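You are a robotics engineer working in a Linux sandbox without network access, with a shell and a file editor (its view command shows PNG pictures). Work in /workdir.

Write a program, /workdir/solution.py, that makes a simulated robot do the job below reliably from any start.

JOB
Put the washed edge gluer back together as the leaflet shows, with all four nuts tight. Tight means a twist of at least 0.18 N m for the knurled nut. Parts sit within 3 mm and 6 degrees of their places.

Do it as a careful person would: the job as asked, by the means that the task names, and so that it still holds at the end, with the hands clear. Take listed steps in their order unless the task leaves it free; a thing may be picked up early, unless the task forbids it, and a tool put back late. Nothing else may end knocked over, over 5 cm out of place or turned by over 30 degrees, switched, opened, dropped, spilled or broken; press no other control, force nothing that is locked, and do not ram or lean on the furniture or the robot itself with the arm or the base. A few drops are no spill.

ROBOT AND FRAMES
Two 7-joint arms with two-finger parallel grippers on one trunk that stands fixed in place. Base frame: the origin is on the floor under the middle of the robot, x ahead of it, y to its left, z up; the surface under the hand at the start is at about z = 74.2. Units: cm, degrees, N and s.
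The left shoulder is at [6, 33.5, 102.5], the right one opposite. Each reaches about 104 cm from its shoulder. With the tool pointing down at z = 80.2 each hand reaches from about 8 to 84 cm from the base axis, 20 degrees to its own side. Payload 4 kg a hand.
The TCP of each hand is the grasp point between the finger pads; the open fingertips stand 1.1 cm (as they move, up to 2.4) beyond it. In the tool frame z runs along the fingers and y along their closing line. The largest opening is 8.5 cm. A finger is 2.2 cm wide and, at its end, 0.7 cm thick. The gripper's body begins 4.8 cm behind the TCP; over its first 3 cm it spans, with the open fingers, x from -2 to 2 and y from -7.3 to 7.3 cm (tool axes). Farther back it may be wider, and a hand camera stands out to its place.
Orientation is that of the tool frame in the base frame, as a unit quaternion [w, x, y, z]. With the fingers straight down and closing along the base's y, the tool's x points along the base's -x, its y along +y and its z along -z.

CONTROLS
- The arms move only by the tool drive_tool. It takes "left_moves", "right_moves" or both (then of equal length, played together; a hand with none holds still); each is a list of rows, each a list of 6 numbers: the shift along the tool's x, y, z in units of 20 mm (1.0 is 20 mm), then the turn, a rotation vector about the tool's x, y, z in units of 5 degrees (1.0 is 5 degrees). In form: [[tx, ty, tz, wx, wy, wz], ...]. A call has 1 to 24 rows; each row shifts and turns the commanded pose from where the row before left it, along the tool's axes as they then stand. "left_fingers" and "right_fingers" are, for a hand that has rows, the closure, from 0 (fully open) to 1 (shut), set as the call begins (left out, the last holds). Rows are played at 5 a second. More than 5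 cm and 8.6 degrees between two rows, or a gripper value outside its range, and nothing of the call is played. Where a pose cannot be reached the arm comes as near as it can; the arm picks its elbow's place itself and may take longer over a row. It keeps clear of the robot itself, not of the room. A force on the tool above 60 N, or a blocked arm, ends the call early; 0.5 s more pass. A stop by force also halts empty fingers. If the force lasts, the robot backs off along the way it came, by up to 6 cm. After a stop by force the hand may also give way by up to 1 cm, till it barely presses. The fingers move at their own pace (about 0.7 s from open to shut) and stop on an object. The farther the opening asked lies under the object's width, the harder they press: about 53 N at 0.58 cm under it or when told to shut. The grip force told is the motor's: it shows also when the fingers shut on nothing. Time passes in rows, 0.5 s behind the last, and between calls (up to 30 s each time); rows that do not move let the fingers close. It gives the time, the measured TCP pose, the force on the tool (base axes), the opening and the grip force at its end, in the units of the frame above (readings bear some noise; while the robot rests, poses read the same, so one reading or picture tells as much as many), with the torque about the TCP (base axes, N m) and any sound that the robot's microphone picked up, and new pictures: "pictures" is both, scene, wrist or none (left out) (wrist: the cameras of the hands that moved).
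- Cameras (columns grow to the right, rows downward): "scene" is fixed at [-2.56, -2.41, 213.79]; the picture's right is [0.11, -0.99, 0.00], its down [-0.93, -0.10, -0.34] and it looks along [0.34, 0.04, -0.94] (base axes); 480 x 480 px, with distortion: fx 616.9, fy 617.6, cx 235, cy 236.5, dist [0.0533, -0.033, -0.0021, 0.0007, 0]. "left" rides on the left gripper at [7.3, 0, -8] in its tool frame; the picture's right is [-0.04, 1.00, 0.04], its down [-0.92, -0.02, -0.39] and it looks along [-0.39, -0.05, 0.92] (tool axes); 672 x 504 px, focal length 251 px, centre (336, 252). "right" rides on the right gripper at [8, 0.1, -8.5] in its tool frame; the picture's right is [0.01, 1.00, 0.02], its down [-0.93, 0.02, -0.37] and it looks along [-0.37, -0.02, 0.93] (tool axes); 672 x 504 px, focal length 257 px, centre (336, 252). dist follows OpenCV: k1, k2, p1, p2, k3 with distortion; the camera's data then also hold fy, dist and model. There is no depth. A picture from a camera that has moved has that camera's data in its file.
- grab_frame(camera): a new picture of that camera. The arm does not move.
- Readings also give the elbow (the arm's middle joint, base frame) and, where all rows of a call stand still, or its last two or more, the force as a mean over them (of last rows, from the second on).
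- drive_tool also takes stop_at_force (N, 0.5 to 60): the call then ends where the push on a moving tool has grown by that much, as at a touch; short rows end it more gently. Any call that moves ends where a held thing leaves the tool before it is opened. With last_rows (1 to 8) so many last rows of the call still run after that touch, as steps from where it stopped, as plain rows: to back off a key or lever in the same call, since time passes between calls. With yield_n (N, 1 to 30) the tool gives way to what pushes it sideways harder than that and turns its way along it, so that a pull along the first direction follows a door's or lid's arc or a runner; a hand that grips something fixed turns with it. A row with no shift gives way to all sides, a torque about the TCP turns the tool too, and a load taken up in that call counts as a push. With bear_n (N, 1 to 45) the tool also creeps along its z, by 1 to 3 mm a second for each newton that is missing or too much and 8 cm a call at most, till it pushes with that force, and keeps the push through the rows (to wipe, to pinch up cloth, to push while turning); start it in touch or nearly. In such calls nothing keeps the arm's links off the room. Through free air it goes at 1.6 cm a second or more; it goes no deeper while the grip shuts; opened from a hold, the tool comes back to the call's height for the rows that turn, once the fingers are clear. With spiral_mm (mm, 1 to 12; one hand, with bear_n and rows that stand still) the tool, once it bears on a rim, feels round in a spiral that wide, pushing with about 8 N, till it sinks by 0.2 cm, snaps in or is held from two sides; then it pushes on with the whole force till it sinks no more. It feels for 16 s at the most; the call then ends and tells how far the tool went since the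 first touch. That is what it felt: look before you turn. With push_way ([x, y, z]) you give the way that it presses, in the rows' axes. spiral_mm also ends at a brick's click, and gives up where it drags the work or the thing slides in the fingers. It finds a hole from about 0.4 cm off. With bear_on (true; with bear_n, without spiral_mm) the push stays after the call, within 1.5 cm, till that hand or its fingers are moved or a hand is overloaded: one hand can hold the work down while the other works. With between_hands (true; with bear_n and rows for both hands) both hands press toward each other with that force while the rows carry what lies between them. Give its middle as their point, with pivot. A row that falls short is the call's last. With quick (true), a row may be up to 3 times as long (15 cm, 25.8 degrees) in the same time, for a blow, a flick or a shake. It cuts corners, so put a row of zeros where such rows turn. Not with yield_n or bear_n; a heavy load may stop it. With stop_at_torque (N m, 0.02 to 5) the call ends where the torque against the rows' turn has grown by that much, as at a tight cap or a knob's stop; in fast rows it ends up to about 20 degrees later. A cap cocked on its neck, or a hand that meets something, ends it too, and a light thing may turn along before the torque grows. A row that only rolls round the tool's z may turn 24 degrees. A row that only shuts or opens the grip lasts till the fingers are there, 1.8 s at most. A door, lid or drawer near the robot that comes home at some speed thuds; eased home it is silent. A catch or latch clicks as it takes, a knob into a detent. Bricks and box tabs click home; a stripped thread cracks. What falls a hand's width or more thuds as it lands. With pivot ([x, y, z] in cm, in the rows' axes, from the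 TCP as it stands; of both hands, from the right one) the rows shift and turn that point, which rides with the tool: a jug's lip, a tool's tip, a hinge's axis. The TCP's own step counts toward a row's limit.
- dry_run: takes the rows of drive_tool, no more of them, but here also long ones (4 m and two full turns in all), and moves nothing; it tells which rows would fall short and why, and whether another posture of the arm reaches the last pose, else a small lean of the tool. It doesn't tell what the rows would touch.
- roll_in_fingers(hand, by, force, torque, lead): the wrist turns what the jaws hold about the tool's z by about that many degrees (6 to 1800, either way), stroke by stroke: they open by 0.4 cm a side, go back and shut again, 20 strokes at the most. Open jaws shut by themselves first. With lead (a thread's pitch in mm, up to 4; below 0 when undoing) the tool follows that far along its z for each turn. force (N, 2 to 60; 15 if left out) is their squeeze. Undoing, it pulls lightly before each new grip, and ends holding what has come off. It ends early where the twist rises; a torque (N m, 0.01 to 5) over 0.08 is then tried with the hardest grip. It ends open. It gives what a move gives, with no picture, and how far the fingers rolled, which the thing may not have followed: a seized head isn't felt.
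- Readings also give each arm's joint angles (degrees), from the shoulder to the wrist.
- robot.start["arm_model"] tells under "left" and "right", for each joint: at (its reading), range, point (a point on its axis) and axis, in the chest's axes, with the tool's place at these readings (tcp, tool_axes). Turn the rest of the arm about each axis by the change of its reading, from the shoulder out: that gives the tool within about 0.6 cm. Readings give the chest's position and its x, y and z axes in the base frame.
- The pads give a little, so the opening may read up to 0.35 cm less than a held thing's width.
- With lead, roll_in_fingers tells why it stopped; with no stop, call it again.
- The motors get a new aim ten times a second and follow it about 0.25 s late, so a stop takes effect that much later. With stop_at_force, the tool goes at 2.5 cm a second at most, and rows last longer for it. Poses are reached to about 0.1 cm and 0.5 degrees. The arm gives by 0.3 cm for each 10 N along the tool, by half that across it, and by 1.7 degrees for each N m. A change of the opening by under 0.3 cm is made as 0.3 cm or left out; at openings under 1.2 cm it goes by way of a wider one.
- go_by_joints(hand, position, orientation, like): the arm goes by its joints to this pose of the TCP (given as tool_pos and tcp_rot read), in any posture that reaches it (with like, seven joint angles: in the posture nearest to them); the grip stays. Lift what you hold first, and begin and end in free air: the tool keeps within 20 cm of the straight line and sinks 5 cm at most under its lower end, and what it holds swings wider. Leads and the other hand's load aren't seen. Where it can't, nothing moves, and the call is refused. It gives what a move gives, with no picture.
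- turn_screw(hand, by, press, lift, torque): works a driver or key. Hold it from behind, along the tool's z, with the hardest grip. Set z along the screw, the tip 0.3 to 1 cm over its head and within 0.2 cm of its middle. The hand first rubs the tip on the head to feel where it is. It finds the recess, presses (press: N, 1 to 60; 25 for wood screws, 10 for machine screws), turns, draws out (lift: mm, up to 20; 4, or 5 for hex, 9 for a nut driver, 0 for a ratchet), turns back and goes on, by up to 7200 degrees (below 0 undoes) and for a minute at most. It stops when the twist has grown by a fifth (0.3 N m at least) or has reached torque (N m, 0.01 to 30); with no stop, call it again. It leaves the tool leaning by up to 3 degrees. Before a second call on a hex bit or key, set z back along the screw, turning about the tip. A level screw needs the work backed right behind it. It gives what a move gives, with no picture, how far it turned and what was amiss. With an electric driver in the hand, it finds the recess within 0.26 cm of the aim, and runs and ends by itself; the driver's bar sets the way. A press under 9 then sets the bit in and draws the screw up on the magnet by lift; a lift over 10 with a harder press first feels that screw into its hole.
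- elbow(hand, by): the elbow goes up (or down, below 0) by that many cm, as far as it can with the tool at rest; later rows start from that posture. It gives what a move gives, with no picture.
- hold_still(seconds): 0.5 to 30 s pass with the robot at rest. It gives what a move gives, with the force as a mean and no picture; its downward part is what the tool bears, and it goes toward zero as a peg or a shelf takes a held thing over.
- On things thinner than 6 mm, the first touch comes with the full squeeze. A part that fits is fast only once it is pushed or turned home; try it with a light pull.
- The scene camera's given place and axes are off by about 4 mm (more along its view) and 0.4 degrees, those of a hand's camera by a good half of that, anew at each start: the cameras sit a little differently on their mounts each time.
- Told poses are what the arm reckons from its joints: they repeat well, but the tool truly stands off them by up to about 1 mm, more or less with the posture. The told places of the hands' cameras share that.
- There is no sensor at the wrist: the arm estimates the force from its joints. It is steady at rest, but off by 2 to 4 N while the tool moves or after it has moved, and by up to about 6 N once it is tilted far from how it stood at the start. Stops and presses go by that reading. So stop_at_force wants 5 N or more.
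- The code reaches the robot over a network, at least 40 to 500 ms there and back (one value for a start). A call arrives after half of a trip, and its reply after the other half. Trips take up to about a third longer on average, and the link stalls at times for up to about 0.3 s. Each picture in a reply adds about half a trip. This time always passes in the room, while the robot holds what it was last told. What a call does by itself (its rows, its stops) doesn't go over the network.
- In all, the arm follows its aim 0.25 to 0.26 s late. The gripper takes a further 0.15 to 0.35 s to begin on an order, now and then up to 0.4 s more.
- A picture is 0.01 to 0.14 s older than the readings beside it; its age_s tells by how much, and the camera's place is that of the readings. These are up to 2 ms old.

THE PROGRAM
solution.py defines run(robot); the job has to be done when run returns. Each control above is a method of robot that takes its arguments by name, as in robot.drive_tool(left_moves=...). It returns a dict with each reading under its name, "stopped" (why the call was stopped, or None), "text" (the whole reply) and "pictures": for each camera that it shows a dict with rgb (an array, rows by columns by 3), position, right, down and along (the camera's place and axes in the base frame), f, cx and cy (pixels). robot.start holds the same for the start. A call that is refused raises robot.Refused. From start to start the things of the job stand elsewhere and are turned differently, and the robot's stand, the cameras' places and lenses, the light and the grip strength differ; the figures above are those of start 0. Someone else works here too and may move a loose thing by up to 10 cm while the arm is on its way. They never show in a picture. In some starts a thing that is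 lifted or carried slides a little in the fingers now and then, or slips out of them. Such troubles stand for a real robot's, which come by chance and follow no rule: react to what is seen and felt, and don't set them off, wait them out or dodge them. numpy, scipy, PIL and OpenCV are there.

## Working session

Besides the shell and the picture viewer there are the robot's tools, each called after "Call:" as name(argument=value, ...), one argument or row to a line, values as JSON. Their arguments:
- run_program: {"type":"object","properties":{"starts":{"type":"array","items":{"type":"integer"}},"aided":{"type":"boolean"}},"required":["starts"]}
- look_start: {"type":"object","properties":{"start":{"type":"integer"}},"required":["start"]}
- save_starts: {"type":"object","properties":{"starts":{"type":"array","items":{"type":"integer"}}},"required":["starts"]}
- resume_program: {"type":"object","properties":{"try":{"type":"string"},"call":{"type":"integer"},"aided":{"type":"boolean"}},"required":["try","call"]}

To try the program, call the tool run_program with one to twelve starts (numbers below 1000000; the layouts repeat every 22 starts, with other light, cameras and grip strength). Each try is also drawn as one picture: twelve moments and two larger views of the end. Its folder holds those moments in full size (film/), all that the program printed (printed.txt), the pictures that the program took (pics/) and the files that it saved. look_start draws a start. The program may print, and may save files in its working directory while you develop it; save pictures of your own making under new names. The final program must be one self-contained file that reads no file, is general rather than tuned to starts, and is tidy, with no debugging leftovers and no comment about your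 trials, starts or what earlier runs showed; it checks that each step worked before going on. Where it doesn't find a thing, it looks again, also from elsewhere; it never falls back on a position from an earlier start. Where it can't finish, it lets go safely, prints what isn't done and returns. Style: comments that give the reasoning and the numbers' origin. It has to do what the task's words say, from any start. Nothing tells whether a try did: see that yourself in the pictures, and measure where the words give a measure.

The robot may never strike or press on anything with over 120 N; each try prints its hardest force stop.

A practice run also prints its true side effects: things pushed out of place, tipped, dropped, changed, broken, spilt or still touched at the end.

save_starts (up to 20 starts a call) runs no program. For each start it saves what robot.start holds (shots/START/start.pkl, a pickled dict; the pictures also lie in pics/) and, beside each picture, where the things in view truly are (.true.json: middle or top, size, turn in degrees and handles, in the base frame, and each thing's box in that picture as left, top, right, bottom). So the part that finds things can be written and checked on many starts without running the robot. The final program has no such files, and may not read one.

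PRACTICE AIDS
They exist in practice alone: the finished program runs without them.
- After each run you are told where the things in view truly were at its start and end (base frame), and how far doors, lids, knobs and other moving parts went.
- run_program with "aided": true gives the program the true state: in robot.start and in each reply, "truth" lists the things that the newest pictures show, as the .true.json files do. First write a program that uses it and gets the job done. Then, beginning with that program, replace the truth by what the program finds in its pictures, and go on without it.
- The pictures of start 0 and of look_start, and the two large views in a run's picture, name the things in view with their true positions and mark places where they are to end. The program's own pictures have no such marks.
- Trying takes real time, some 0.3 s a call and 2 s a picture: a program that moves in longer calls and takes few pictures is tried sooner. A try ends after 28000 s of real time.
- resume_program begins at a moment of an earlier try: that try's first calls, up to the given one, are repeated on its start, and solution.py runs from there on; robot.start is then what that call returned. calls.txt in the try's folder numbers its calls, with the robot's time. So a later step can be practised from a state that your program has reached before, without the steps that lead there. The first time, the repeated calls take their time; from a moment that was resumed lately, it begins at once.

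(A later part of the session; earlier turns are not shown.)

View /workdir/v/scenes0.png

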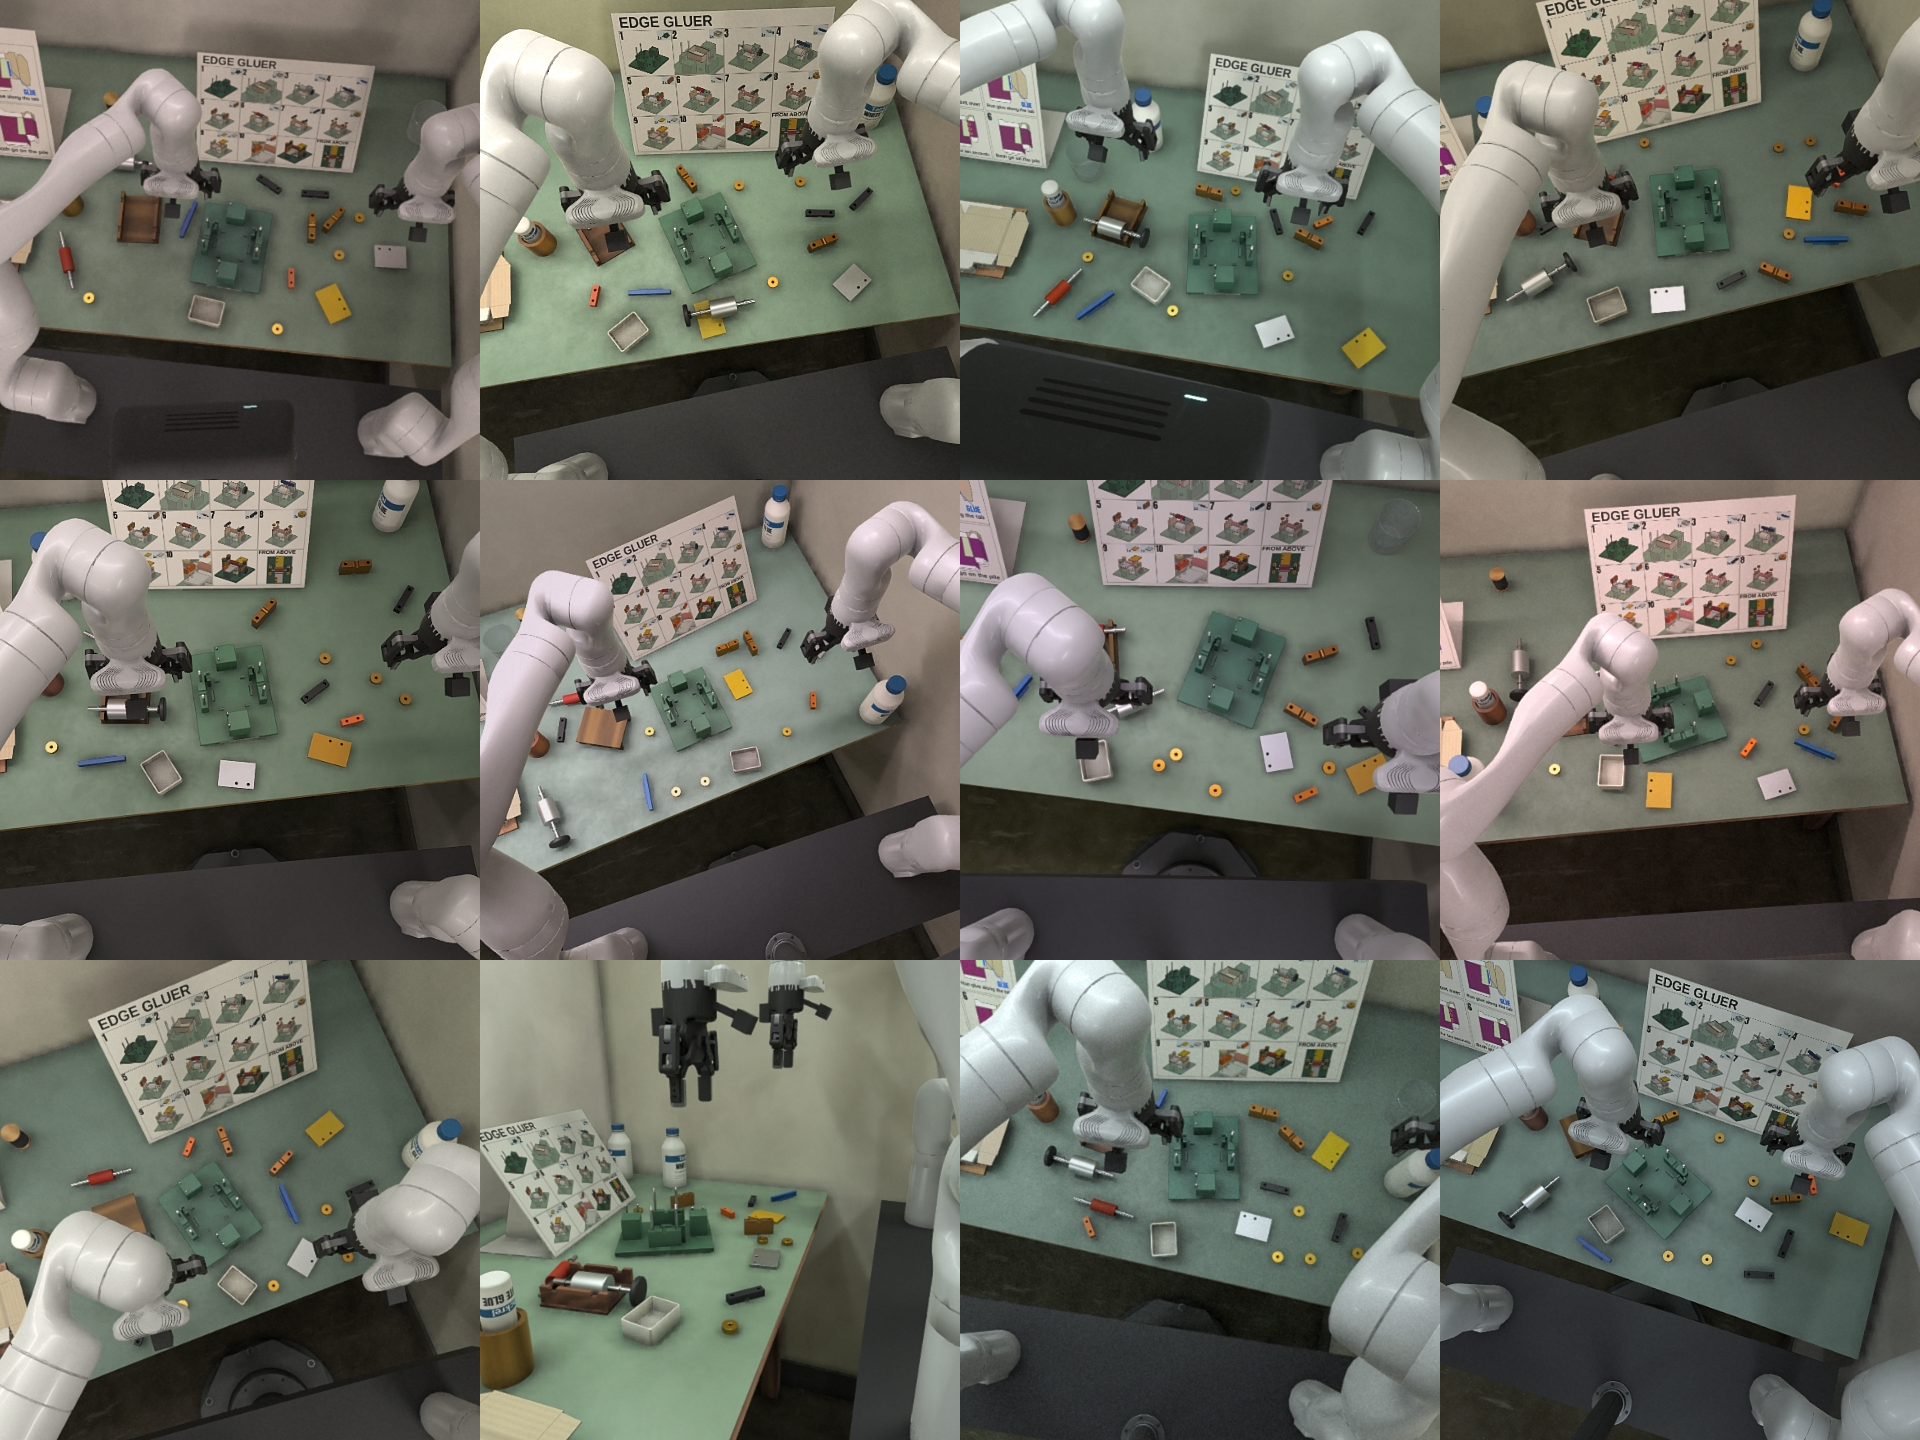

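View /workdir/v/scenes1.png

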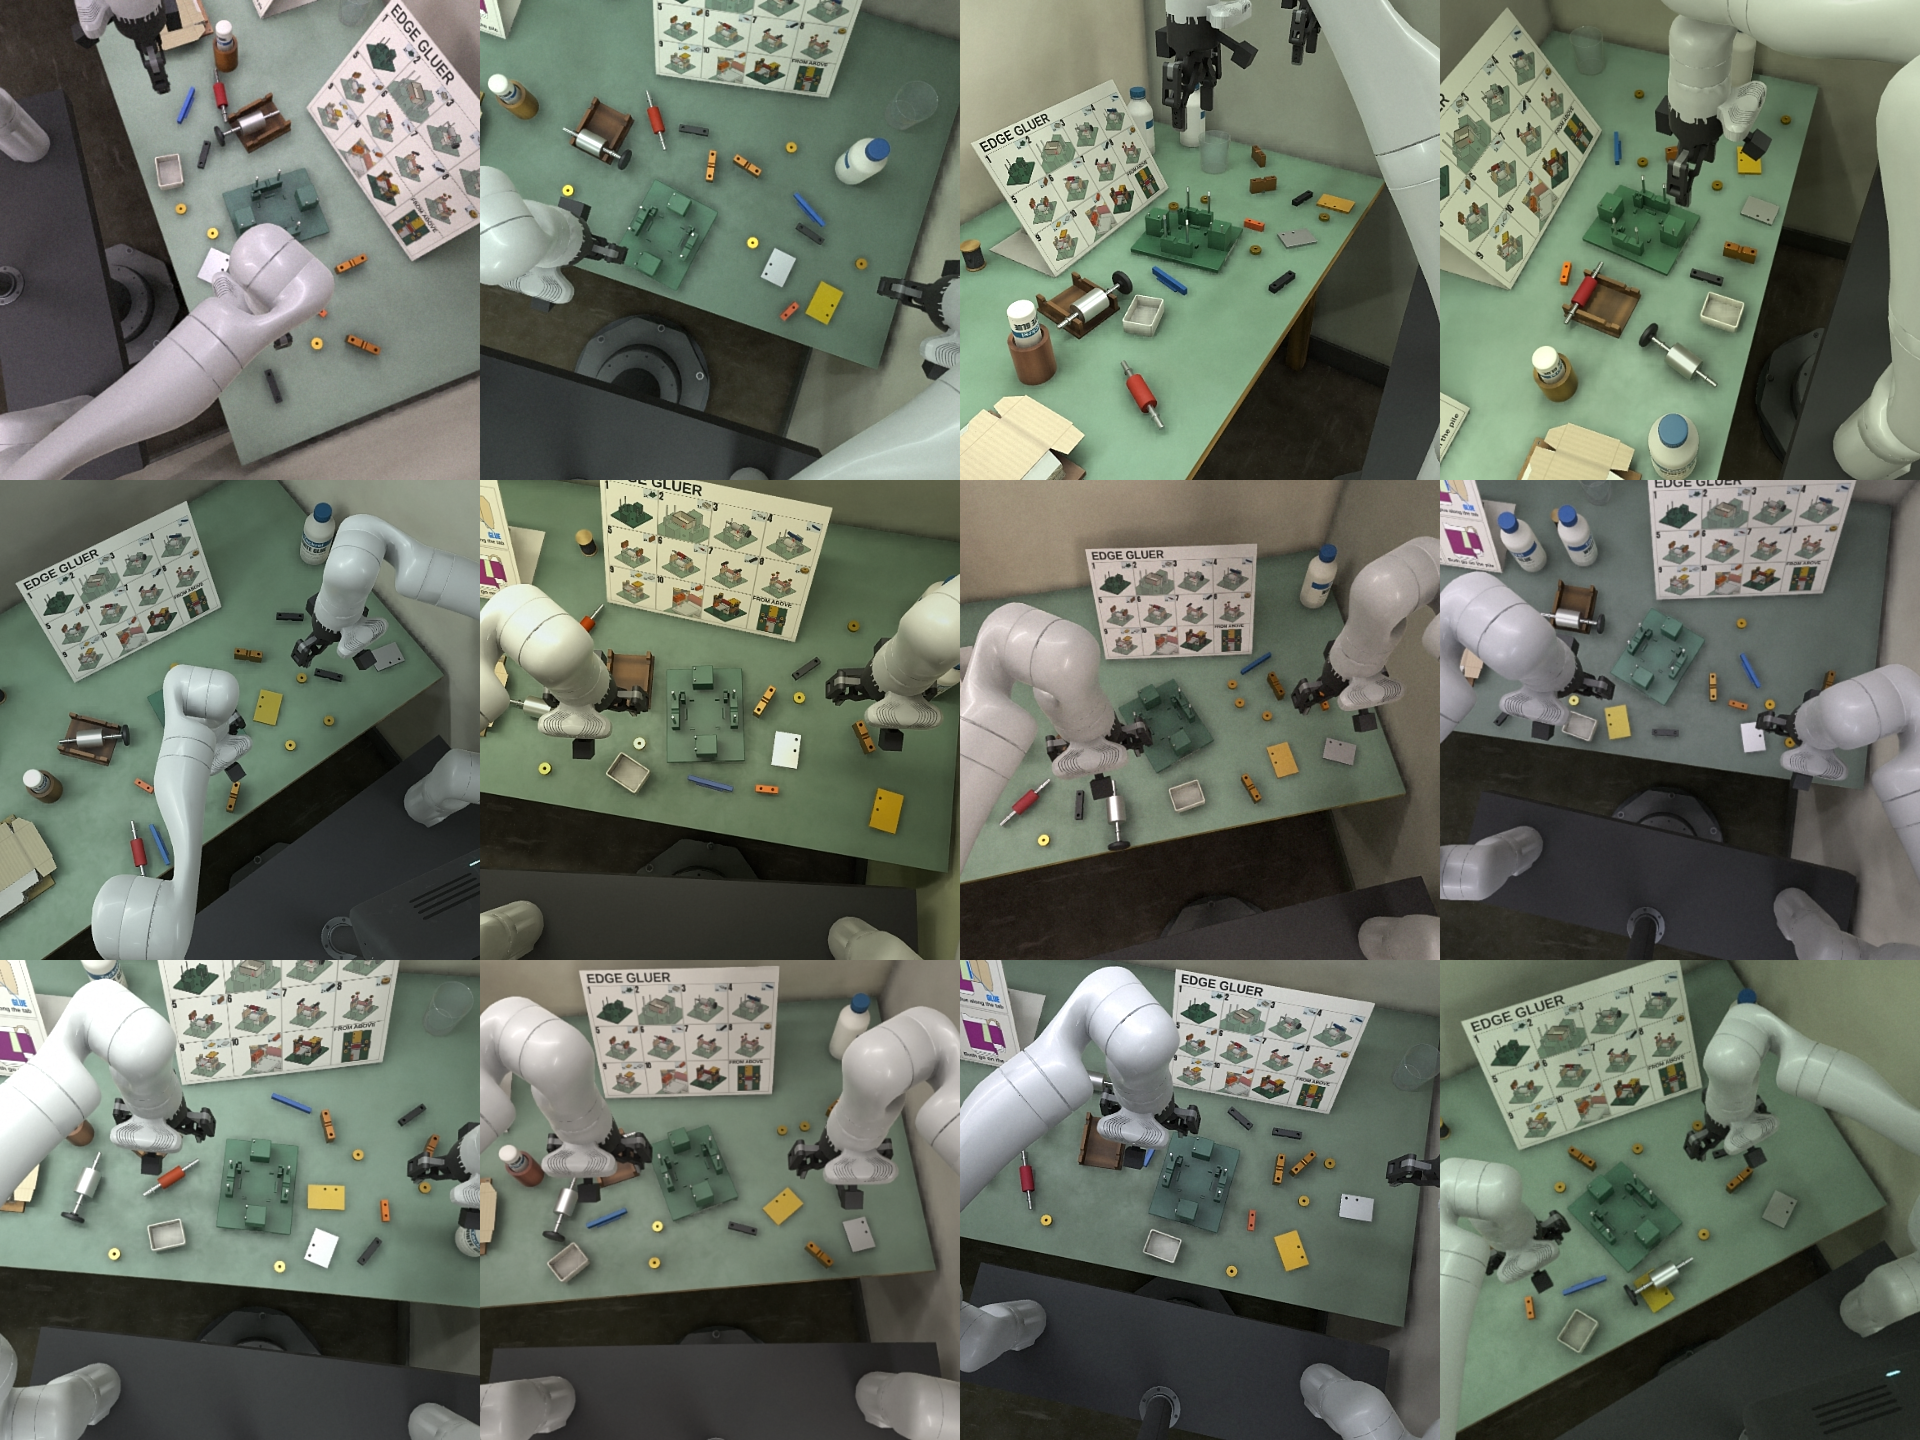

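View /workdir/v/leaf0.png

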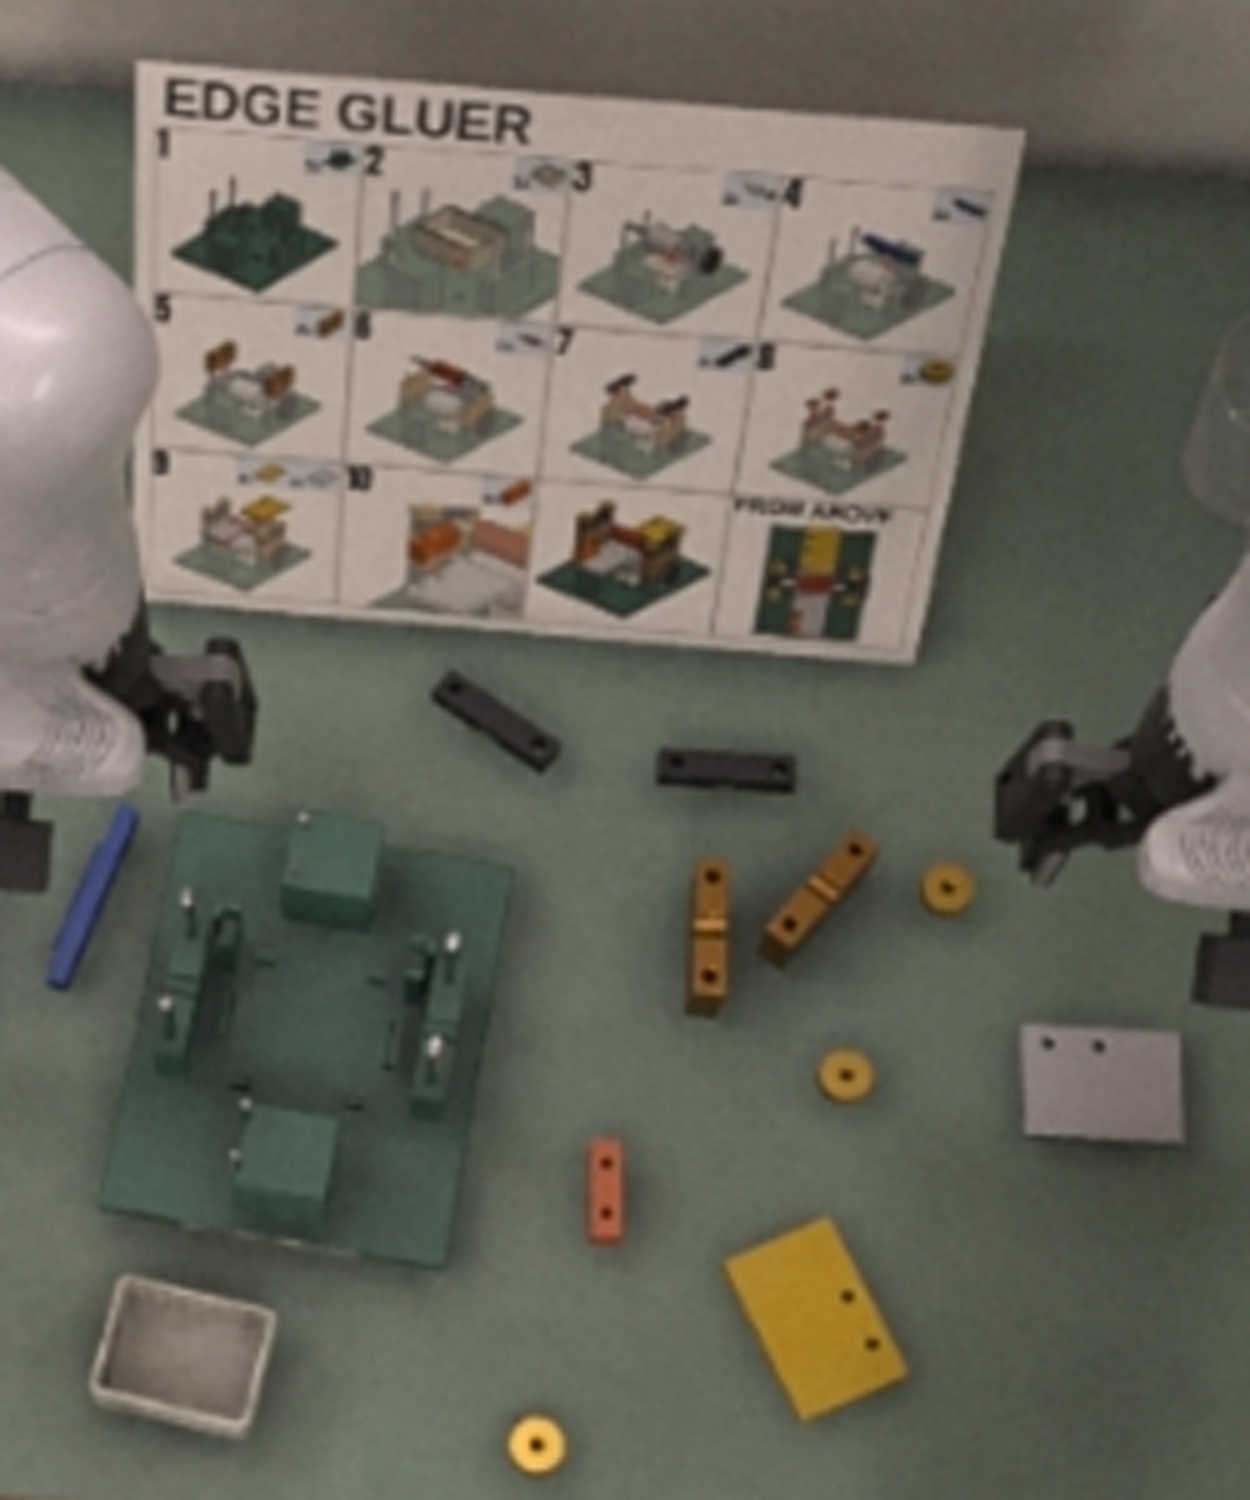

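```bash
cd /workdir; cat > tr.py <<'E'
import json,glob,pickle,numpy as np
def truth(i):
    out={}
    for c in ['scene','left','right']:
        for t in json.load(open(f'shots/{i}/pics/000_{c}.true.json'))['things']:
            out[(t['name'],tuple(t['centre']))]=t
    return list(out.values())
E
python3 -c "
from tr import *
import collections
by=collections.defaultdict(list)
for i in range(39):
    T=truth(i)
    for t in T: by[t['name']].append((i,t))
    s=pickle.load(open(f'shots/{i}/start.pkl','rb'))
    fr=[t for t in T if t['name']=='gluer frame'][0]
    print(i,len(T),fr['centre'],fr['size'],fr['yaw'],fr['foot_top_z'],s['left_tool_pos'],s['right_tool_pos'],[ (round(s['pictures'][c]['f']),'dist' in s['pictures'][c]) for c in ('left','right')])
for n,l in by.items():
    c=np.array([t['centre'] for i,t in l]); s=np.array([t['size'] for i,t in l])
    print(n,len(l),c.min(0),c.max(0),s.min(0),s.max(0),sorted(set(t['tilt'] for i,t in l)), set(k for i,t in l for k in t))
"
```

```text
0 16 [44.3, 2.7, 79.5] [16.4, 20.2, 10.5] -94.0 [74.2, 84.7] [44.35, 12.16, 104.98] [45.1, -30.34, 103.07] [(251, False), (257, False)]
1 16 [49.8, 0.0, 79.0] [16.3, 20.1, 10.4] -77.0 [73.8, 84.2] [44.25, 12.46, 112.56] [50.24, -20.7, 104.01] [(224, False), (243, False)]
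2 16 [46.3, -1.1, 79.6] [16.5, 20.3, 10.5] -79.0 [74.3, 84.8] [50.17, 20.89, 104.32] [44.11, -13.03, 106.68] [(258, False), (273, False)]
3 16 [57.4, 2.1, 79.6] [16.0, 19.7, 10.2] -99.0 [74.5, 84.7] [50.34, 20.52, 103.43] [42.19, -18.3, 109.49] [(233, False), (273, False)]
4 16 [51.7, -1.9, 79.2] [16.5, 20.4, 10.5] -86.0 [73.9, 84.5] [44.37, 11.76, 108.4] [44.38, -31.38, 106.32] [(240, False), (246, False)]
5 16 [56.9, 3.4, 79.3] [15.9, 19.7, 10.2] -83.0 [74.2, 84.4] [51.65, 16.85, 103.26] [47.38, -26.58, 104.46] [(276, False), (239, False)]
6 16 [58.1, -8.7, 79.3] [16.5, 20.4, 10.5] -110.0 [74.0, 84.5] [44.52, 11.61, 106.86] [38.45, -25.23, 112.84] [(246, False), (245, False)]
7 16 [59.6, 3.4, 78.3] [16.4, 20.2, 10.5] 15.0 [73.1, 83.6] [44.38, 11.81, 104.76] [48.24, -25.02, 101.24] [(239, False), (249, False)]
8 16 [58.6, 3.3, 78.8] [15.7, 19.5, 10.1] -69.0 [73.8, 83.9] [44.21, 12.66, 106.33] [42.27, -18.08, 106.39] [(230, False), (238, False)]
9 16 [59.7, -3.0, 78.4] [16.2, 20.1, 10.4] 118.0 [73.2, 83.5] [43.72, 14.47, 106.19] [39.62, -23.38, 110.52] [(237, False), (260, False)]
10 16 [54.9, -3.4, 79.1] [16.1, 19.9, 10.3] -81.0 [73.9, 84.2] [45.52, 6.51, 109.5] [49.49, -38.53, 108.06] [(278, False), (265, False)]
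11 16 [44.0, 5.2, 79.2] [16.8, 20.8, 10.7] 153.0 [73.9, 84.6] [44.72, 10.37, 106.37] [50.37, -20.44, 105.52] [(267, False), (256, False)]
12 16 [58.7, -1.0, 80.2] [16.9, 20.9, 10.8] 92.0 [74.8, 85.6] [42.14, 18.29, 113.87] [49.11, -23.15, 103.98] [(224, False), (230, False)]
13 16 [51.4, -0.9, 78.2] [15.8, 19.5, 10.1] -101.0 [73.2, 83.3] [45.42, 7.09, 104.15] [51.84, -43.01, 106.88] [(240, False), (242, False)]
14 16 [61.2, -4.9, 78.2] [15.7, 19.4, 10.0] -85.0 [73.2, 83.2] [54.02, 5.37, 107.22] [48.73, -33.39, 107.15] [(269, False), (249, False)]
15 16 [57.6, 8.4, 78.1] [15.9, 19.6, 10.1] -92.0 [73.0, 83.2] [43.21, 15.71, 105.16] [48.45, -24.61, 106.39] [(272, False), (234, False)]
16 16 [52.3, -3.0, 79.8] [16.0, 19.8, 10.2] -97.0 [74.7, 84.9] [37.54, 2.67, 103.73] [38.96, -24.41, 111.53] [(240, False), (251, False)]
17 16 [50.4, -1.5, 80.0] [16.6, 20.5, 10.6] -86.0 [74.7, 85.3] [44.05, 13.05, 105.58] [46.73, -27.75, 108.18] [(233, False), (241, False)]
18 16 [63.9, 1.4, 78.7] [16.3, 20.2, 10.4] -72.0 [73.4, 83.9] [44.62, 11.19, 112.12] [46.99, -27.34, 108.22] [(232, False), (242, False)]
19 16 [58.7, 11.9, 78.2] [16.2, 20.0, 10.3] -109.0 [73.0, 83.4] [41.19, 20.42, 111.3] [42.38, -17.8, 106.53] [(274, False), (253, False)]
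20 16 [50.0, 5.7, 78.7] [15.9, 19.6, 10.1] -90.0 [73.7, 83.8] [50.41, 20.22, 104.65] [48.38, -24.71, 101.35] [(240, False), (238, False)]
21 16 [55.6, 5.4, 78.2] [16.2, 20.0, 10.4] -70.0 [73.0, 83.4] [43.04, 16.16, 108.93] [41.74, -19.42, 108.67] [(244, False), (223, False)]
22 16 [44.3, 2.7, 79.5] [16.4, 20.2, 10.5] -94.0 [74.2, 84.7] [44.92, 9.69, 110.98] [43.4, -32.75, 112.78] [(264, False), (234, False)]
23 16 [49.8, 0.0, 79.0] [16.3, 20.1, 10.4] -77.0 [73.8, 84.2] [41.87, 19.1, 107.92] [42.18, -18.22, 108.81] [(275, False), (266, False)]
24 16 [46.3, -1.1, 79.6] [16.5, 20.3, 10.5] -79.0 [74.3, 84.8] [50.11, 21.04, 103.61] [44.07, -13.08, 108.75] [(229, False), (228, False)]
25 16 [57.4, 2.1, 79.6] [16.0, 19.7, 10.2] -99.0 [74.5, 84.7] [49.38, 22.77, 106.53] [43.39, -15.2, 107.99] [(240, False), (272, False)]
26 16 [51.7, -1.9, 79.2] [16.5, 20.4, 10.5] -86.0 [73.9, 84.5] [44.79, 10.38, 109.0] [46.93, -27.44, 104.95] [(255, False), (255, False)]
27 16 [56.9, 3.4, 79.3] [15.9, 19.7, 10.2] -83.0 [74.2, 84.4] [41.78, 19.03, 111.18] [46.24, -28.53, 108.5] [(245, False), (262, False)]
28 16 [58.1, -8.7, 79.3] [16.5, 20.4, 10.5] -110.0 [74.0, 84.5] [37.32, 4.58, 104.0] [39.58, -23.41, 112.56] [(234, False), (272, False)]
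29 16 [59.6, 3.4, 78.3] [16.4, 20.2, 10.5] 15.0 [73.1, 83.6] [44.55, 11.18, 106.03] [40.36, -22.02, 109.82] [(226, False), (264, False)]
30 16 [58.6, 3.3, 78.8] [15.7, 19.5, 10.1] -69.0 [73.8, 83.9] [43.86, 13.77, 107.31] [48.75, -24.06, 104.97] [(273, False), (244, False)]
31 16 [59.7, -3.0, 78.4] [16.2, 20.1, 10.4] 118.0 [73.2, 83.5] [44.68, 10.79, 107.75] [41.37, -20.07, 111.79] [(259, False), (256, False)]
32 16 [54.9, -3.4, 79.1] [16.1, 19.9, 10.3] -81.0 [73.9, 84.2] [53.85, 6.7, 112.42] [46.65, -27.92, 109.11] [(219, False), (263, False)]
33 16 [44.0, 5.2, 79.2] [16.8, 20.8, 10.7] 153.0 [73.9, 84.6] [44.74, 10.26, 112.81] [46.64, -27.79, 109.35] [(248, False), (242, False)]
34 16 [58.7, -1.0, 80.2] [16.9, 20.9, 10.8] 92.0 [74.8, 85.6] [44.65, 11.16, 106.0] [41.45, -19.95, 109.05] [(220, False), (277, False)]
35 16 [51.4, -0.9, 78.2] [15.8, 19.5, 10.1] -101.0 [73.2, 83.3] [54.02, 6.06, 111.38] [46.89, -34.56, 103.68] [(229, False), (252, False)]
36 16 [61.2, -4.9, 78.2] [15.7, 19.4, 10.0] -85.0 [73.2, 83.2] [45.23, 8.42, 109.3] [48.36, -40.02, 102.58] [(275, False), (233, False)]
37 16 [57.6, 8.5, 78.1] [15.9, 19.6, 10.1] -92.0 [73.0, 83.2] [43.45, 15.13, 109.74] [43.05, -16.25, 110.19] [(240, False), (256, False)]
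38 16 [52.3, -3.0, 79.8] [16.0, 19.8, 10.2] -97.0 [74.7, 84.9] [45.51, 6.32, 108.72] [48.93, -39.24, 104.59] [(222, False), (274, False)]
gluer frame 39 [44.  -8.7 78.1] [63.9 11.9 80.2] [15.7 19.4 10. ] [16.9 20.9 10.8] [0] {'yaw', 'name', 'centre', 'tilt', 'foot_top_z', 'size', 'box'}
glue pan 39 [28.1 -5.9 74.4] [57.  32.2 76.3] [7.  5.4 2.8] [7.6 5.8 3. ] [0] {'yaw', 'name', 'centre', 'tilt', 'foot_top_z', 'size', 'box'}
glue roller 39 [32.   0.1 75.2] [74.6 43.5 77.6] [15.2  4.8  4.8] [16.4  5.2  5.2] [0, 2, 4, 5, 6, 8, 9, 11, 13, 14, 27, 31, 33, 37] {'yaw', 'name', 'centre', 'tilt', 'foot_top_z', 'size', 'box'}
pressure roller 39 [28.7  8.6 74.4] [75.  40.6 77.2] [13.9  2.6  2.6] [14.9  2.8  2.8] [0, 6, 8, 9, 11, 27, 80] {'yaw', 'name', 'centre', 'tilt', 'foot_top_z', 'size', 'box'}
bearing block 78 [ 31.9 -46.5  74.7] [79.   8.7 76.6] [1.5 6.5 3.4] [1.6 7.  3.7] [0] {'yaw', 'name', 'centre', 'tilt', 'foot_top_z', 'size', 'box'}
bearing cap 78 [ 30.8 -42.3  73.7] [75.5 45.9 75.5] [1.5 6.5 1.3] [1.6 7.  1.4] [0] {'yaw', 'name', 'centre', 'tilt', 'foot_top_z', 'size', 'box'}
glue wiper 39 [ 24.7 -40.5  73.8] [75.9 35.2 75.6] [9.2 1.4 1.5] [10.   1.5  1.6] [0] {'yaw', 'name', 'centre', 'tilt', 'foot_top_z', 'size', 'box'}
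feed table 39 [ 30.3 -48.5  73.4] [64.2 11.9 75.2] [5.2 7.  0.7] [5.6 7.6 0.8] [0] {'yaw', 'name', 'centre', 'tilt', 'foot_top_z', 'size', 'box'}
delivery table 39 [ 30.8 -41.6  73.4] [71.5 18.  75.2] [5.2 7.8 0.7] [5.6 8.4 0.8] [0] {'yaw', 'name', 'centre', 'tilt', 'foot_top_z', 'size', 'box'}
side guide 39 [ 32.8 -39.1  73.9] [74.8 27.1 75.7] [1.3 4.4 1.7] [1.4 4.8 1.8] [0] {'yaw', 'name', 'centre', 'tilt', 'foot_top_z', 'size', 'box'}
knurled nut 156 [ 25.8 -43.2  73.6] [77.9 36.2 75.4] [2.4 2.4 1.1] [2.6 2.6 1.2] [0] {'yaw', 'name', 'centre', 'tilt', 'foot_top_z', 'size', 'box'}
```

```bash
cd /workdir; cat > base.py <<'E'
import numpy as np, pickle
from scipy.spatial.transform import Rotation as Rot

def qR(q): return Rot.from_quat([q[1],q[2],q[3],q[0]]).as_matrix()
def Rz(d): return Rot.from_euler('z',d,degrees=True).as_matrix()
def Rx(d): return Rot.from_euler('x',d,degrees=True).as_matrix()
def Ry(d): return Rot.from_euler('y',d,degrees=True).as_matrix()
DOWN=np.diag([-1.,1,-1])
class B:
    def __init__(s,robot):
        s.r=robot; s.last=robot.start; s.shots=[]
    def pose(s,h): return np.array(s.last[h+'_tool_pos'],float),qR(s.last[h+'_tcp_rot'])
    def rows(s,p0,R0,p1,R1,step=4.5):
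        rv=Rot.from_matrix(R0.T@R1).as_rotvec()
        n=int(max(1,np.ceil(np.linalg.norm(p1-p0)/step),np.ceil(np.degrees(np.linalg.norm(rv))/8)))
        out=[];R=R0
        for i in range(n):
            out.append([*(R.T@(p1-p0)/n/2),*(np.degrees(rv)/n/5)])
            R=R@Rot.from_rotvec(rv/n).as_matrix()
        return [[float(x) for x in r] for r in out]
    def go(s,h,p,R=None,step=4.5,**kw):
        p0,R0=s.pose(h)
        if R is None: R=R0
        rows=s.rows(p0,R0,np.array(p,float),R,step)
        for i in range(0,len(rows),24):
            s.last=s.r.drive_tool(**{h+'_moves':rows[i:i+24]},**kw)
            if s.last['stopped']: print('stopped',s.last['stopped']);break
        p2,R2=s.pose(h)
        print(h,'go',np.round(p,2),'err',np.round(p2-p,2),np.round(np.degrees(Rot.from_matrix(R2@R.T).as_rotvec()),2),s.last[h+'_wrist_force'],s.last[h+'_joint angles'],s.last['time_s'])
        return s.last
    def snap(s,c,tag=''):
        r=s.r.grab_frame(camera=c)
        d=dict(r['pictures'][c]); d['tag']=tag; d['cam']=c; d['truth']=r.get('truth')
        if c!='scene': d['tcp']=s.pose(c); d['width']=s.last[c+'_width']
        s.shots.append(d); return r
    def save(s): pickle.dump(s.shots,open('shots.pkl','wb'))
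E
cat base.py > solution.py; cat >> solution.py <<'E'
def run(robot):
    b=B(robot)
    b.go('left',[40,35,108],DOWN)
    b.go('right',[50,-7,105],DOWN)
    r=b.snap('right'); print({k:v for k,v in r.items() if k!='pictures'})
    R=Ry(-40)@DOWN
    for p in ([66,-6,100],[72,2,98],[72,-14,98],[68,-14,92],[68,2,92]):
        b.go('right',p,R); b.snap('right','leaf')
    print(b.last['text'])
    b.go('right',[52,2,100],DOWN); b.snap('right','frame')
    for yaw in (0,45,90,135,0,-45,-90):
        b.go('right',[44.3,2.7,92],Rz(yaw)@DOWN); b.snap('right','frame')
    b.go('right',[52,2.7,90],DOWN); b.snap('right','frame')
    b.save()
E
```

```text
(no output)
```

Call:
run_program(
  starts=[0],
  aided=true,
)

```text
start 0: the program ran to its end; ended at 41 s after 31 calls; force stops 0; side effects: none; picture: runs/004_start0/film.png
truly, at the start (base frame, cm): gluer frame middle [44.3, 2.7, 79.5], turned -94.0 degrees; glue pan middle [28.1, 6.7, 75.7], turned 82.0 degrees; glue roller middle [63.3, 32.2, 76.5], turned 91.0 degrees; pressure roller middle [36.9, 40.6, 75.6], turned 22.0 degrees; bearing block middle [53.2, -20.8, 76.0], turned -126.0 degrees; bearing cap middle [61.5, -4.8, 74.9], turned -31.0 degrees; bearing block middle [50.7, -15.7, 76.0], turned 92.0 degrees; bearing cap middle [60.0, -16.2, 74.9], turned -178.0 degrees; glue wiper middle [50.3, 14.0, 75.0], turned 165.0 degrees; feed table middle [45.8, -34.7, 74.6], turned -178.0 degrees; delivery table middle [33.1, -21.8, 74.6], turned 120.0 degrees; side guide middle [38.0, -11.8, 75.1], turned 94.0 degrees; knurled nut middle [54.8, -27.1, 74.8], turned 93.0 degrees; knurled nut middle [25.8, -9.5, 74.8], turned 59.0 degrees; knurled nut middle [28.6, 34.0, 74.8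], turned -7.0 degrees; knurled nut middle [44.8, -22.7, 74.8], turned -150.0 degrees
truly, at the end (base frame, cm): gluer frame middle [44.3, 2.7, 79.5], turned -94.0 degrees; glue pan middle [28.1, 6.7, 75.7], turned 82.0 degrees; glue roller middle [63.3, 32.2, 76.5], turned 91.0 degrees; pressure roller middle [36.9, 40.6, 75.6], turned 22.0 degrees; bearing block middle [53.2, -20.8, 76.0], turned -126.0 degrees; bearing cap middle [61.5, -4.8, 74.9], turned -31.0 degrees; bearing block middle [50.7, -15.7, 76.0], turned 92.0 degrees; bearing cap middle [60.0, -16.2, 74.9], turned -178.0 degrees; glue wiper middle [50.3, 14.0, 75.0], turned 165.0 degrees; feed table middle [45.8, -34.7, 74.6], turned -178.0 degrees; delivery table middle [33.1, -21.8, 74.6], turned 120.0 degrees; side guide middle [38.0, -11.8, 75.1], turned 94.0 degrees; knurled nut middle [54.8, -27.1, 74.8], turned 93.0 degrees; knurled nut middle [25.8, -9.5, 74.8], turned 59.0 degrees; knurled nut middle [28.6, 34.0, 74.8], turned -7.0 degrees; knurled nut middle [44.8, -22.7, 74.8], turned -150.0 degrees
  2 98] err [-0.04  0.06 -0.14] [0.11 0.01 0.04] [0.2, -1.8, -0.3] [22.0, 46.9, -31.5, 68.0, 64.2, 52.0, 107.1] 9.2
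right go [ 72 -14  98] err [ 0.06  0.2  -0.05] [-0.01  0.23  0.36] [0.8, -2.1, 0.3] [2.1, 37.7, -33.9, 86.6, 64.9, 38.2, 111.2] 11.9
right go [ 68 -14  92] err [ 0.19 -0.16  0.03] [-0.07 -0.24 -0.15] [-0.7, -3.1, -1.2] [7.7, 36.8, -24.9, 99.0, 79.0, 29.8, 90.3] 14.2
right go [68  2 92] err [-0.15  0.01 -0.03] [0.11 0.01 0.04] [1.8, -1.1, 0.6] [24.8, 46.2, -27.2, 80.5, 71.4, 45.5, 92.1] 16.4
time_s: 16.4
left_tool_pos: [39.97, 35.03, 107.95]
left_tcp_rot: [-0.001, 0.0, 1.0, 0.0]
left_wrist_force: [0.2, -2.2, -0.4]
left_wrist_torque: [0.29, 0.05, -0.1]
left_width: 8.53
left_gripper_force: 0.0
left_joint angles: [-51.6, 9.1, -55.5, 94.6, 7.6, 80.4, 175.1]
left_elbow: [9.2, 38.29, 144.09]
right_tool_pos: [67.85, 2.01, 91.97]
right_tcp_rot: [0.342, 0.0, 0.94, 0.001]
right_wrist_force: [1.8, -1.1, 0.6]
right_wrist_torque: [-0.21, 0.23, 0.07]
right_width: 8.53
right_gripper_force: 0.1
right_joint angles: [24.8, 46.2, -27.2, 80.5, 71.4, 45.5, 92.1]
right_elbow: [33.6, -20.9, 131.81]
right joints allow a turn about the tool's z of: [360.0, -80.0]
chest position: [0.02, 0.01, 102.49]
chest axes: [[1.0, 0.0001, 0.0], [-0.0001, 1.0, 0.0], [0.0, 0.0, 1.0]]
right go [ 52   2 100] err [ 0.04 -0.02  0.03] [ 0.   -0.34  0.34] [1.4, 0.8, -0.7] [17.6, 46.6, -48.2, 57.3, 33.0, 87.8, 123.8] 18.6
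right go [44.3  2.7 92. ] err [-0.09 -0.05  0.15] [-0.23  0.34 -0.34] [1.3, -0.5, -0.2] [17.3, 44.0, -47.9, 79.7, 32.8, 71.1, 111.8] 20.7
right go [44.3  2.7 92. ] err [0.09 0.08 0.  ] [0.11 0.04 0.28] [-0.4, 0.1, -0.1] [13.1, 48.6, -59.2, 79.8, 41.8, 74.7, 151.1] 23.4
right go [44.3  2.7 92. ] err [-0.04  0.04 -0.03] [ 0.49  0.16 -0.32] [-0.3, 0.8, 1.1] [11.0, 79.2, -109.9, 80.0, 82.0, 110.7, 175.3] 26.1
right go [44.3  2.7 92. ] err [-0.2   0.03 -0.04] [  0.2    0.17 -43.87] [0.7, -0.2, 1.5] [13.3, 83.6, -117.1, 80.4, 87.7, 117.4, 175.3] 28.3
right go [44.3  2.7 92. ] err [ 0.05  0.02 -0.06] [-0.23 -0.23 -0.11] [0.0, -0.4, -0.2] [8.6, 67.0, -91.2, 79.7, 67.8, 95.3, 90.4] 32.0
right go [44.3  2.7 92. ] err [-0.02 -0.09  0.08] [ 0.04  0.11 -0.03] [0.1, -0.3, -0.2] [8.2, 62.9, -85.3, 79.8, 62.5, 90.4, 48.0] 34.3
right go [44.3  2.7 92. ] err [0.06 0.   0.  ] [-0.    0.16 -0.16] [0.0, 0.6, -0.3] [8.9, 58.3, -77.5, 79.6, 56.4, 85.1, 6.5] 36.8
right go [52.   2.7 90. ] err [-0.03  0.09 -0.03] [0.11 0.   0.34] [0.2, -1.2, -0.6] [9.3, 70.3, -87.6, 66.9, 70.9, 95.4, 103.5] 40.3
```

```bash
cd /workdir; ls runs/004_start0 runs/004_start0/pics; head -c 1500 runs/004_start0/printed.txt; head -5 runs/004_start0/calls.txt | cut -c1-300; cat > mont.py <<'E'
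import sys,pickle,cv2,numpy as np
def mont(ims,cols):
    h=max(i.shape[0] for i in ims); w=max(i.shape[1] for i in ims)
    ims=[cv2.copyMakeBorder(i,0,h-i.shape[0],0,w-i.shape[1],cv2.BORDER_CONSTANT) for i in ims]
    while len(ims)%cols: ims.append(np.zeros_like(ims[0]))
    return np.vstack([np.hstack(ims[i:i+cols]) for i in range(0,len(ims),cols)])
def save(n,im): cv2.imwrite(n,np.ascontiguousarray(im[:,:,::-1]))
E
python3 -c "
from mont import *
S=pickle.load(open('runs/004_start0/shots.pkl','rb'))
save('v/a.png',mont([s['rgb'][::-1,::-1] for s in S[:6]],3))
"
```

```text
runs/004_start0:
calls.txt
film
film.png
pics
printed.txt
shots.pkl
solution.py

runs/004_start0/pics:
000_left.json
000_left.png
000_right.json
000_right.png
000_scene.json
000_scene.png
004_right.json
004_right.png
006_right.json
006_right.png
008_right.json
008_right.png
011_right.json
011_right.png
013_right.json
013_right.png
015_right.json
015_right.png
018_right.json
018_right.png
020_right.json
020_right.png
022_right.json
022_right.png
025_right.json
025_right.png
027_right.json
027_right.png
030_right.json
030_right.png
032_right.json
032_right.png
034_right.json
034_right.png
037_right.json
037_right.png
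left go [ 40  35 108] err [-0.04  0.   -0.04] [-0.11  0.   -0.11] [-0.3, -1.1, -1.6] [-51.9, 9.0, -55.7, 94.6, 7.5, 80.3, 175.3] 2.3
right go [ 50  -7 105] err [-0.01 -0.09  0.02] [0.11 0.   0.  ] [0.0, 0.1, -1.0] [4.8, 36.2, -50.7, 67.3, 27.2, 88.0, 129.6] 5.0
{'stopped': None, 'text': 'taken', 'taken': '', 'truth': [{'name': 'gluer frame', 'centre': [44.3, 2.7, 79.5], 'size': [16.4, 20.2, 10.5], 'yaw': -94.0, 'tilt': 0, 'foot_top_z': [74.2, 84.7]}, {'name': 'glue pan', 'centre': [28.1, 6.7, 75.7], 'size': [7.3, 5.6, 2.9], 'yaw': 82.0, 'tilt': 0, 'foot_top_z': [74.2, 77.1]}, {'name': 'glue roller', 'centre': [63.3, 32.2, 76.5], 'size': [15.9, 5.0, 5.0], 'yaw': 91.0, 'tilt': 37, 'foot_top_z': [72.7, 80.3]}, {'name': 'pressure roller', 'centre': [36.9, 40.6, 75.6], 'size': [14.5, 2.7, 2.7], 'yaw': 22.0, 'tilt': 0, 'foot_top_z': [74.2, 76.9]}, {'name': 'bearing block', 'centre': [53.2, -20.8, 76.0], 'size': [1.5, 6.7, 3.5], 'yaw': -126.0, 'tilt': 0, 'foot_top_z': [74.2, 77.8]}, {'name': 'bearing cap', 'centre': [61.5, -4.8, 74.9], 'size': [1.5, 6.7, 1.3], 'yaw': -31.0, 'tilt': 0, 'foot_top_z': [74.2, 75.6]}, {'name': 'bearing block', 'centre': [50.7, -15.7, 76.0], 'size': [1.5, 6.7, 3.5], 'yaw': 92.0, 'tilt': 0, 'foot_top_z': [74.2, 77.8]}, {'name': 'bearing cap', 'centre': [60.0, -16.2, 74.9], 'size': [1.5, 6.7, 1.3], 'yaw': -178.0, 'tilt': 0, 'foot_top_z': [74.2, 75.6]}, {'name': 'glue wiper', 'centre': [50.3, 14.0, 75.0], 'size': [9.6, 1.5, 1.5], 'yaw': 165.0, 'tilt': 0, 'fo1 2.3 s drive_tool
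2 5.0 s drive_tool
3 5.3 s grab_frame
4 7.4 s drive_tool
5 7.7 s grab_frame
```

View /workdir/v/a.png

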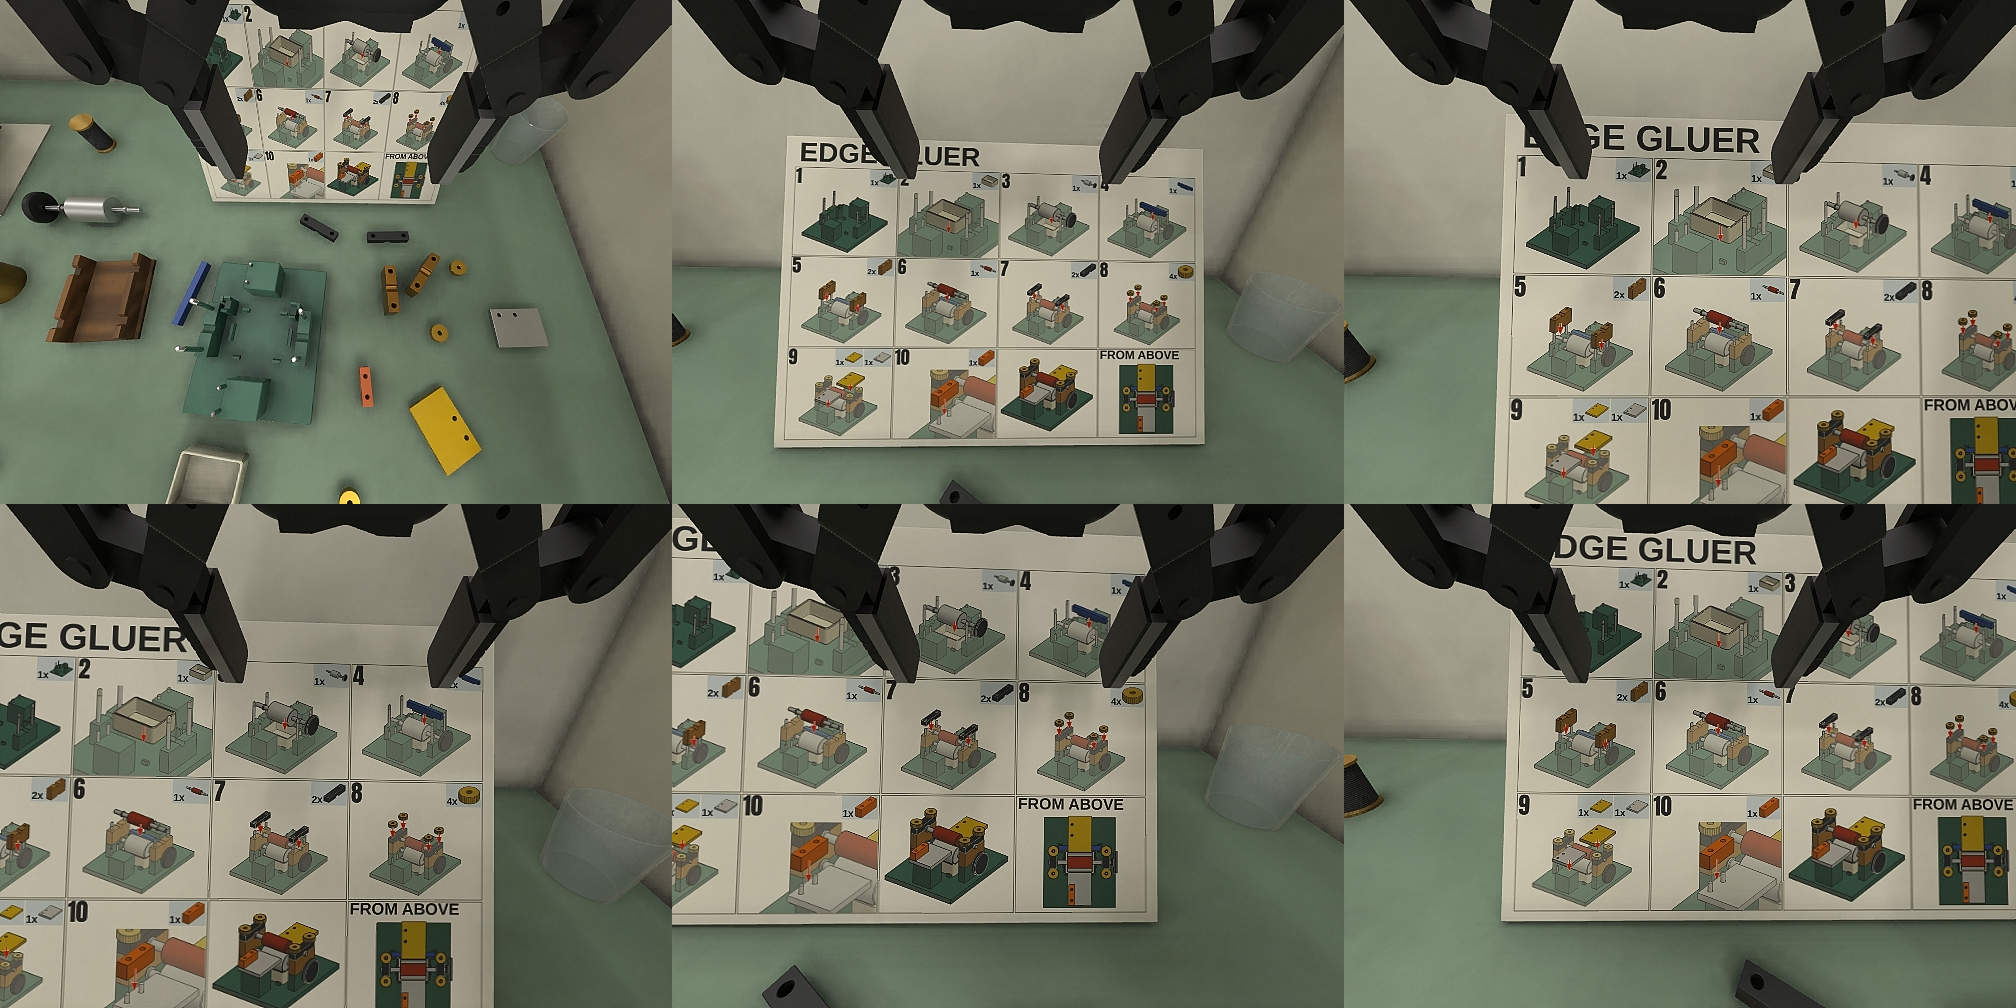

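```bash
cd /workdir; python3 -c "
from mont import *
S=pickle.load(open('runs/004_start0/shots.pkl','rb'))
im=S[3]['rgb'][::-1,::-1]
a=cv2.resize(im[150:400,60:490],None,fx=4,fy=4,interpolation=cv2.INTER_CUBIC)
im=S[5]['rgb'][::-1,::-1]
b=cv2.resize(im[285:410,165:672],None,fx=3.39,fy=3.39,interpolation=cv2.INTER_CUBIC)
w=min(a.shape[1],b.shape[1])
save('v/a.png',np.vstack([a[:,:w],b[:,:w]]))
save('v/b.png',mont([cv2.resize(s['rgb'][0:400,110:560],None,fx=2,fy=2,interpolation=cv2.INTER_CUBIC) for s in [S[7],S[9],S[13],S[14]]],2))
"
```

```text
(no output)
```

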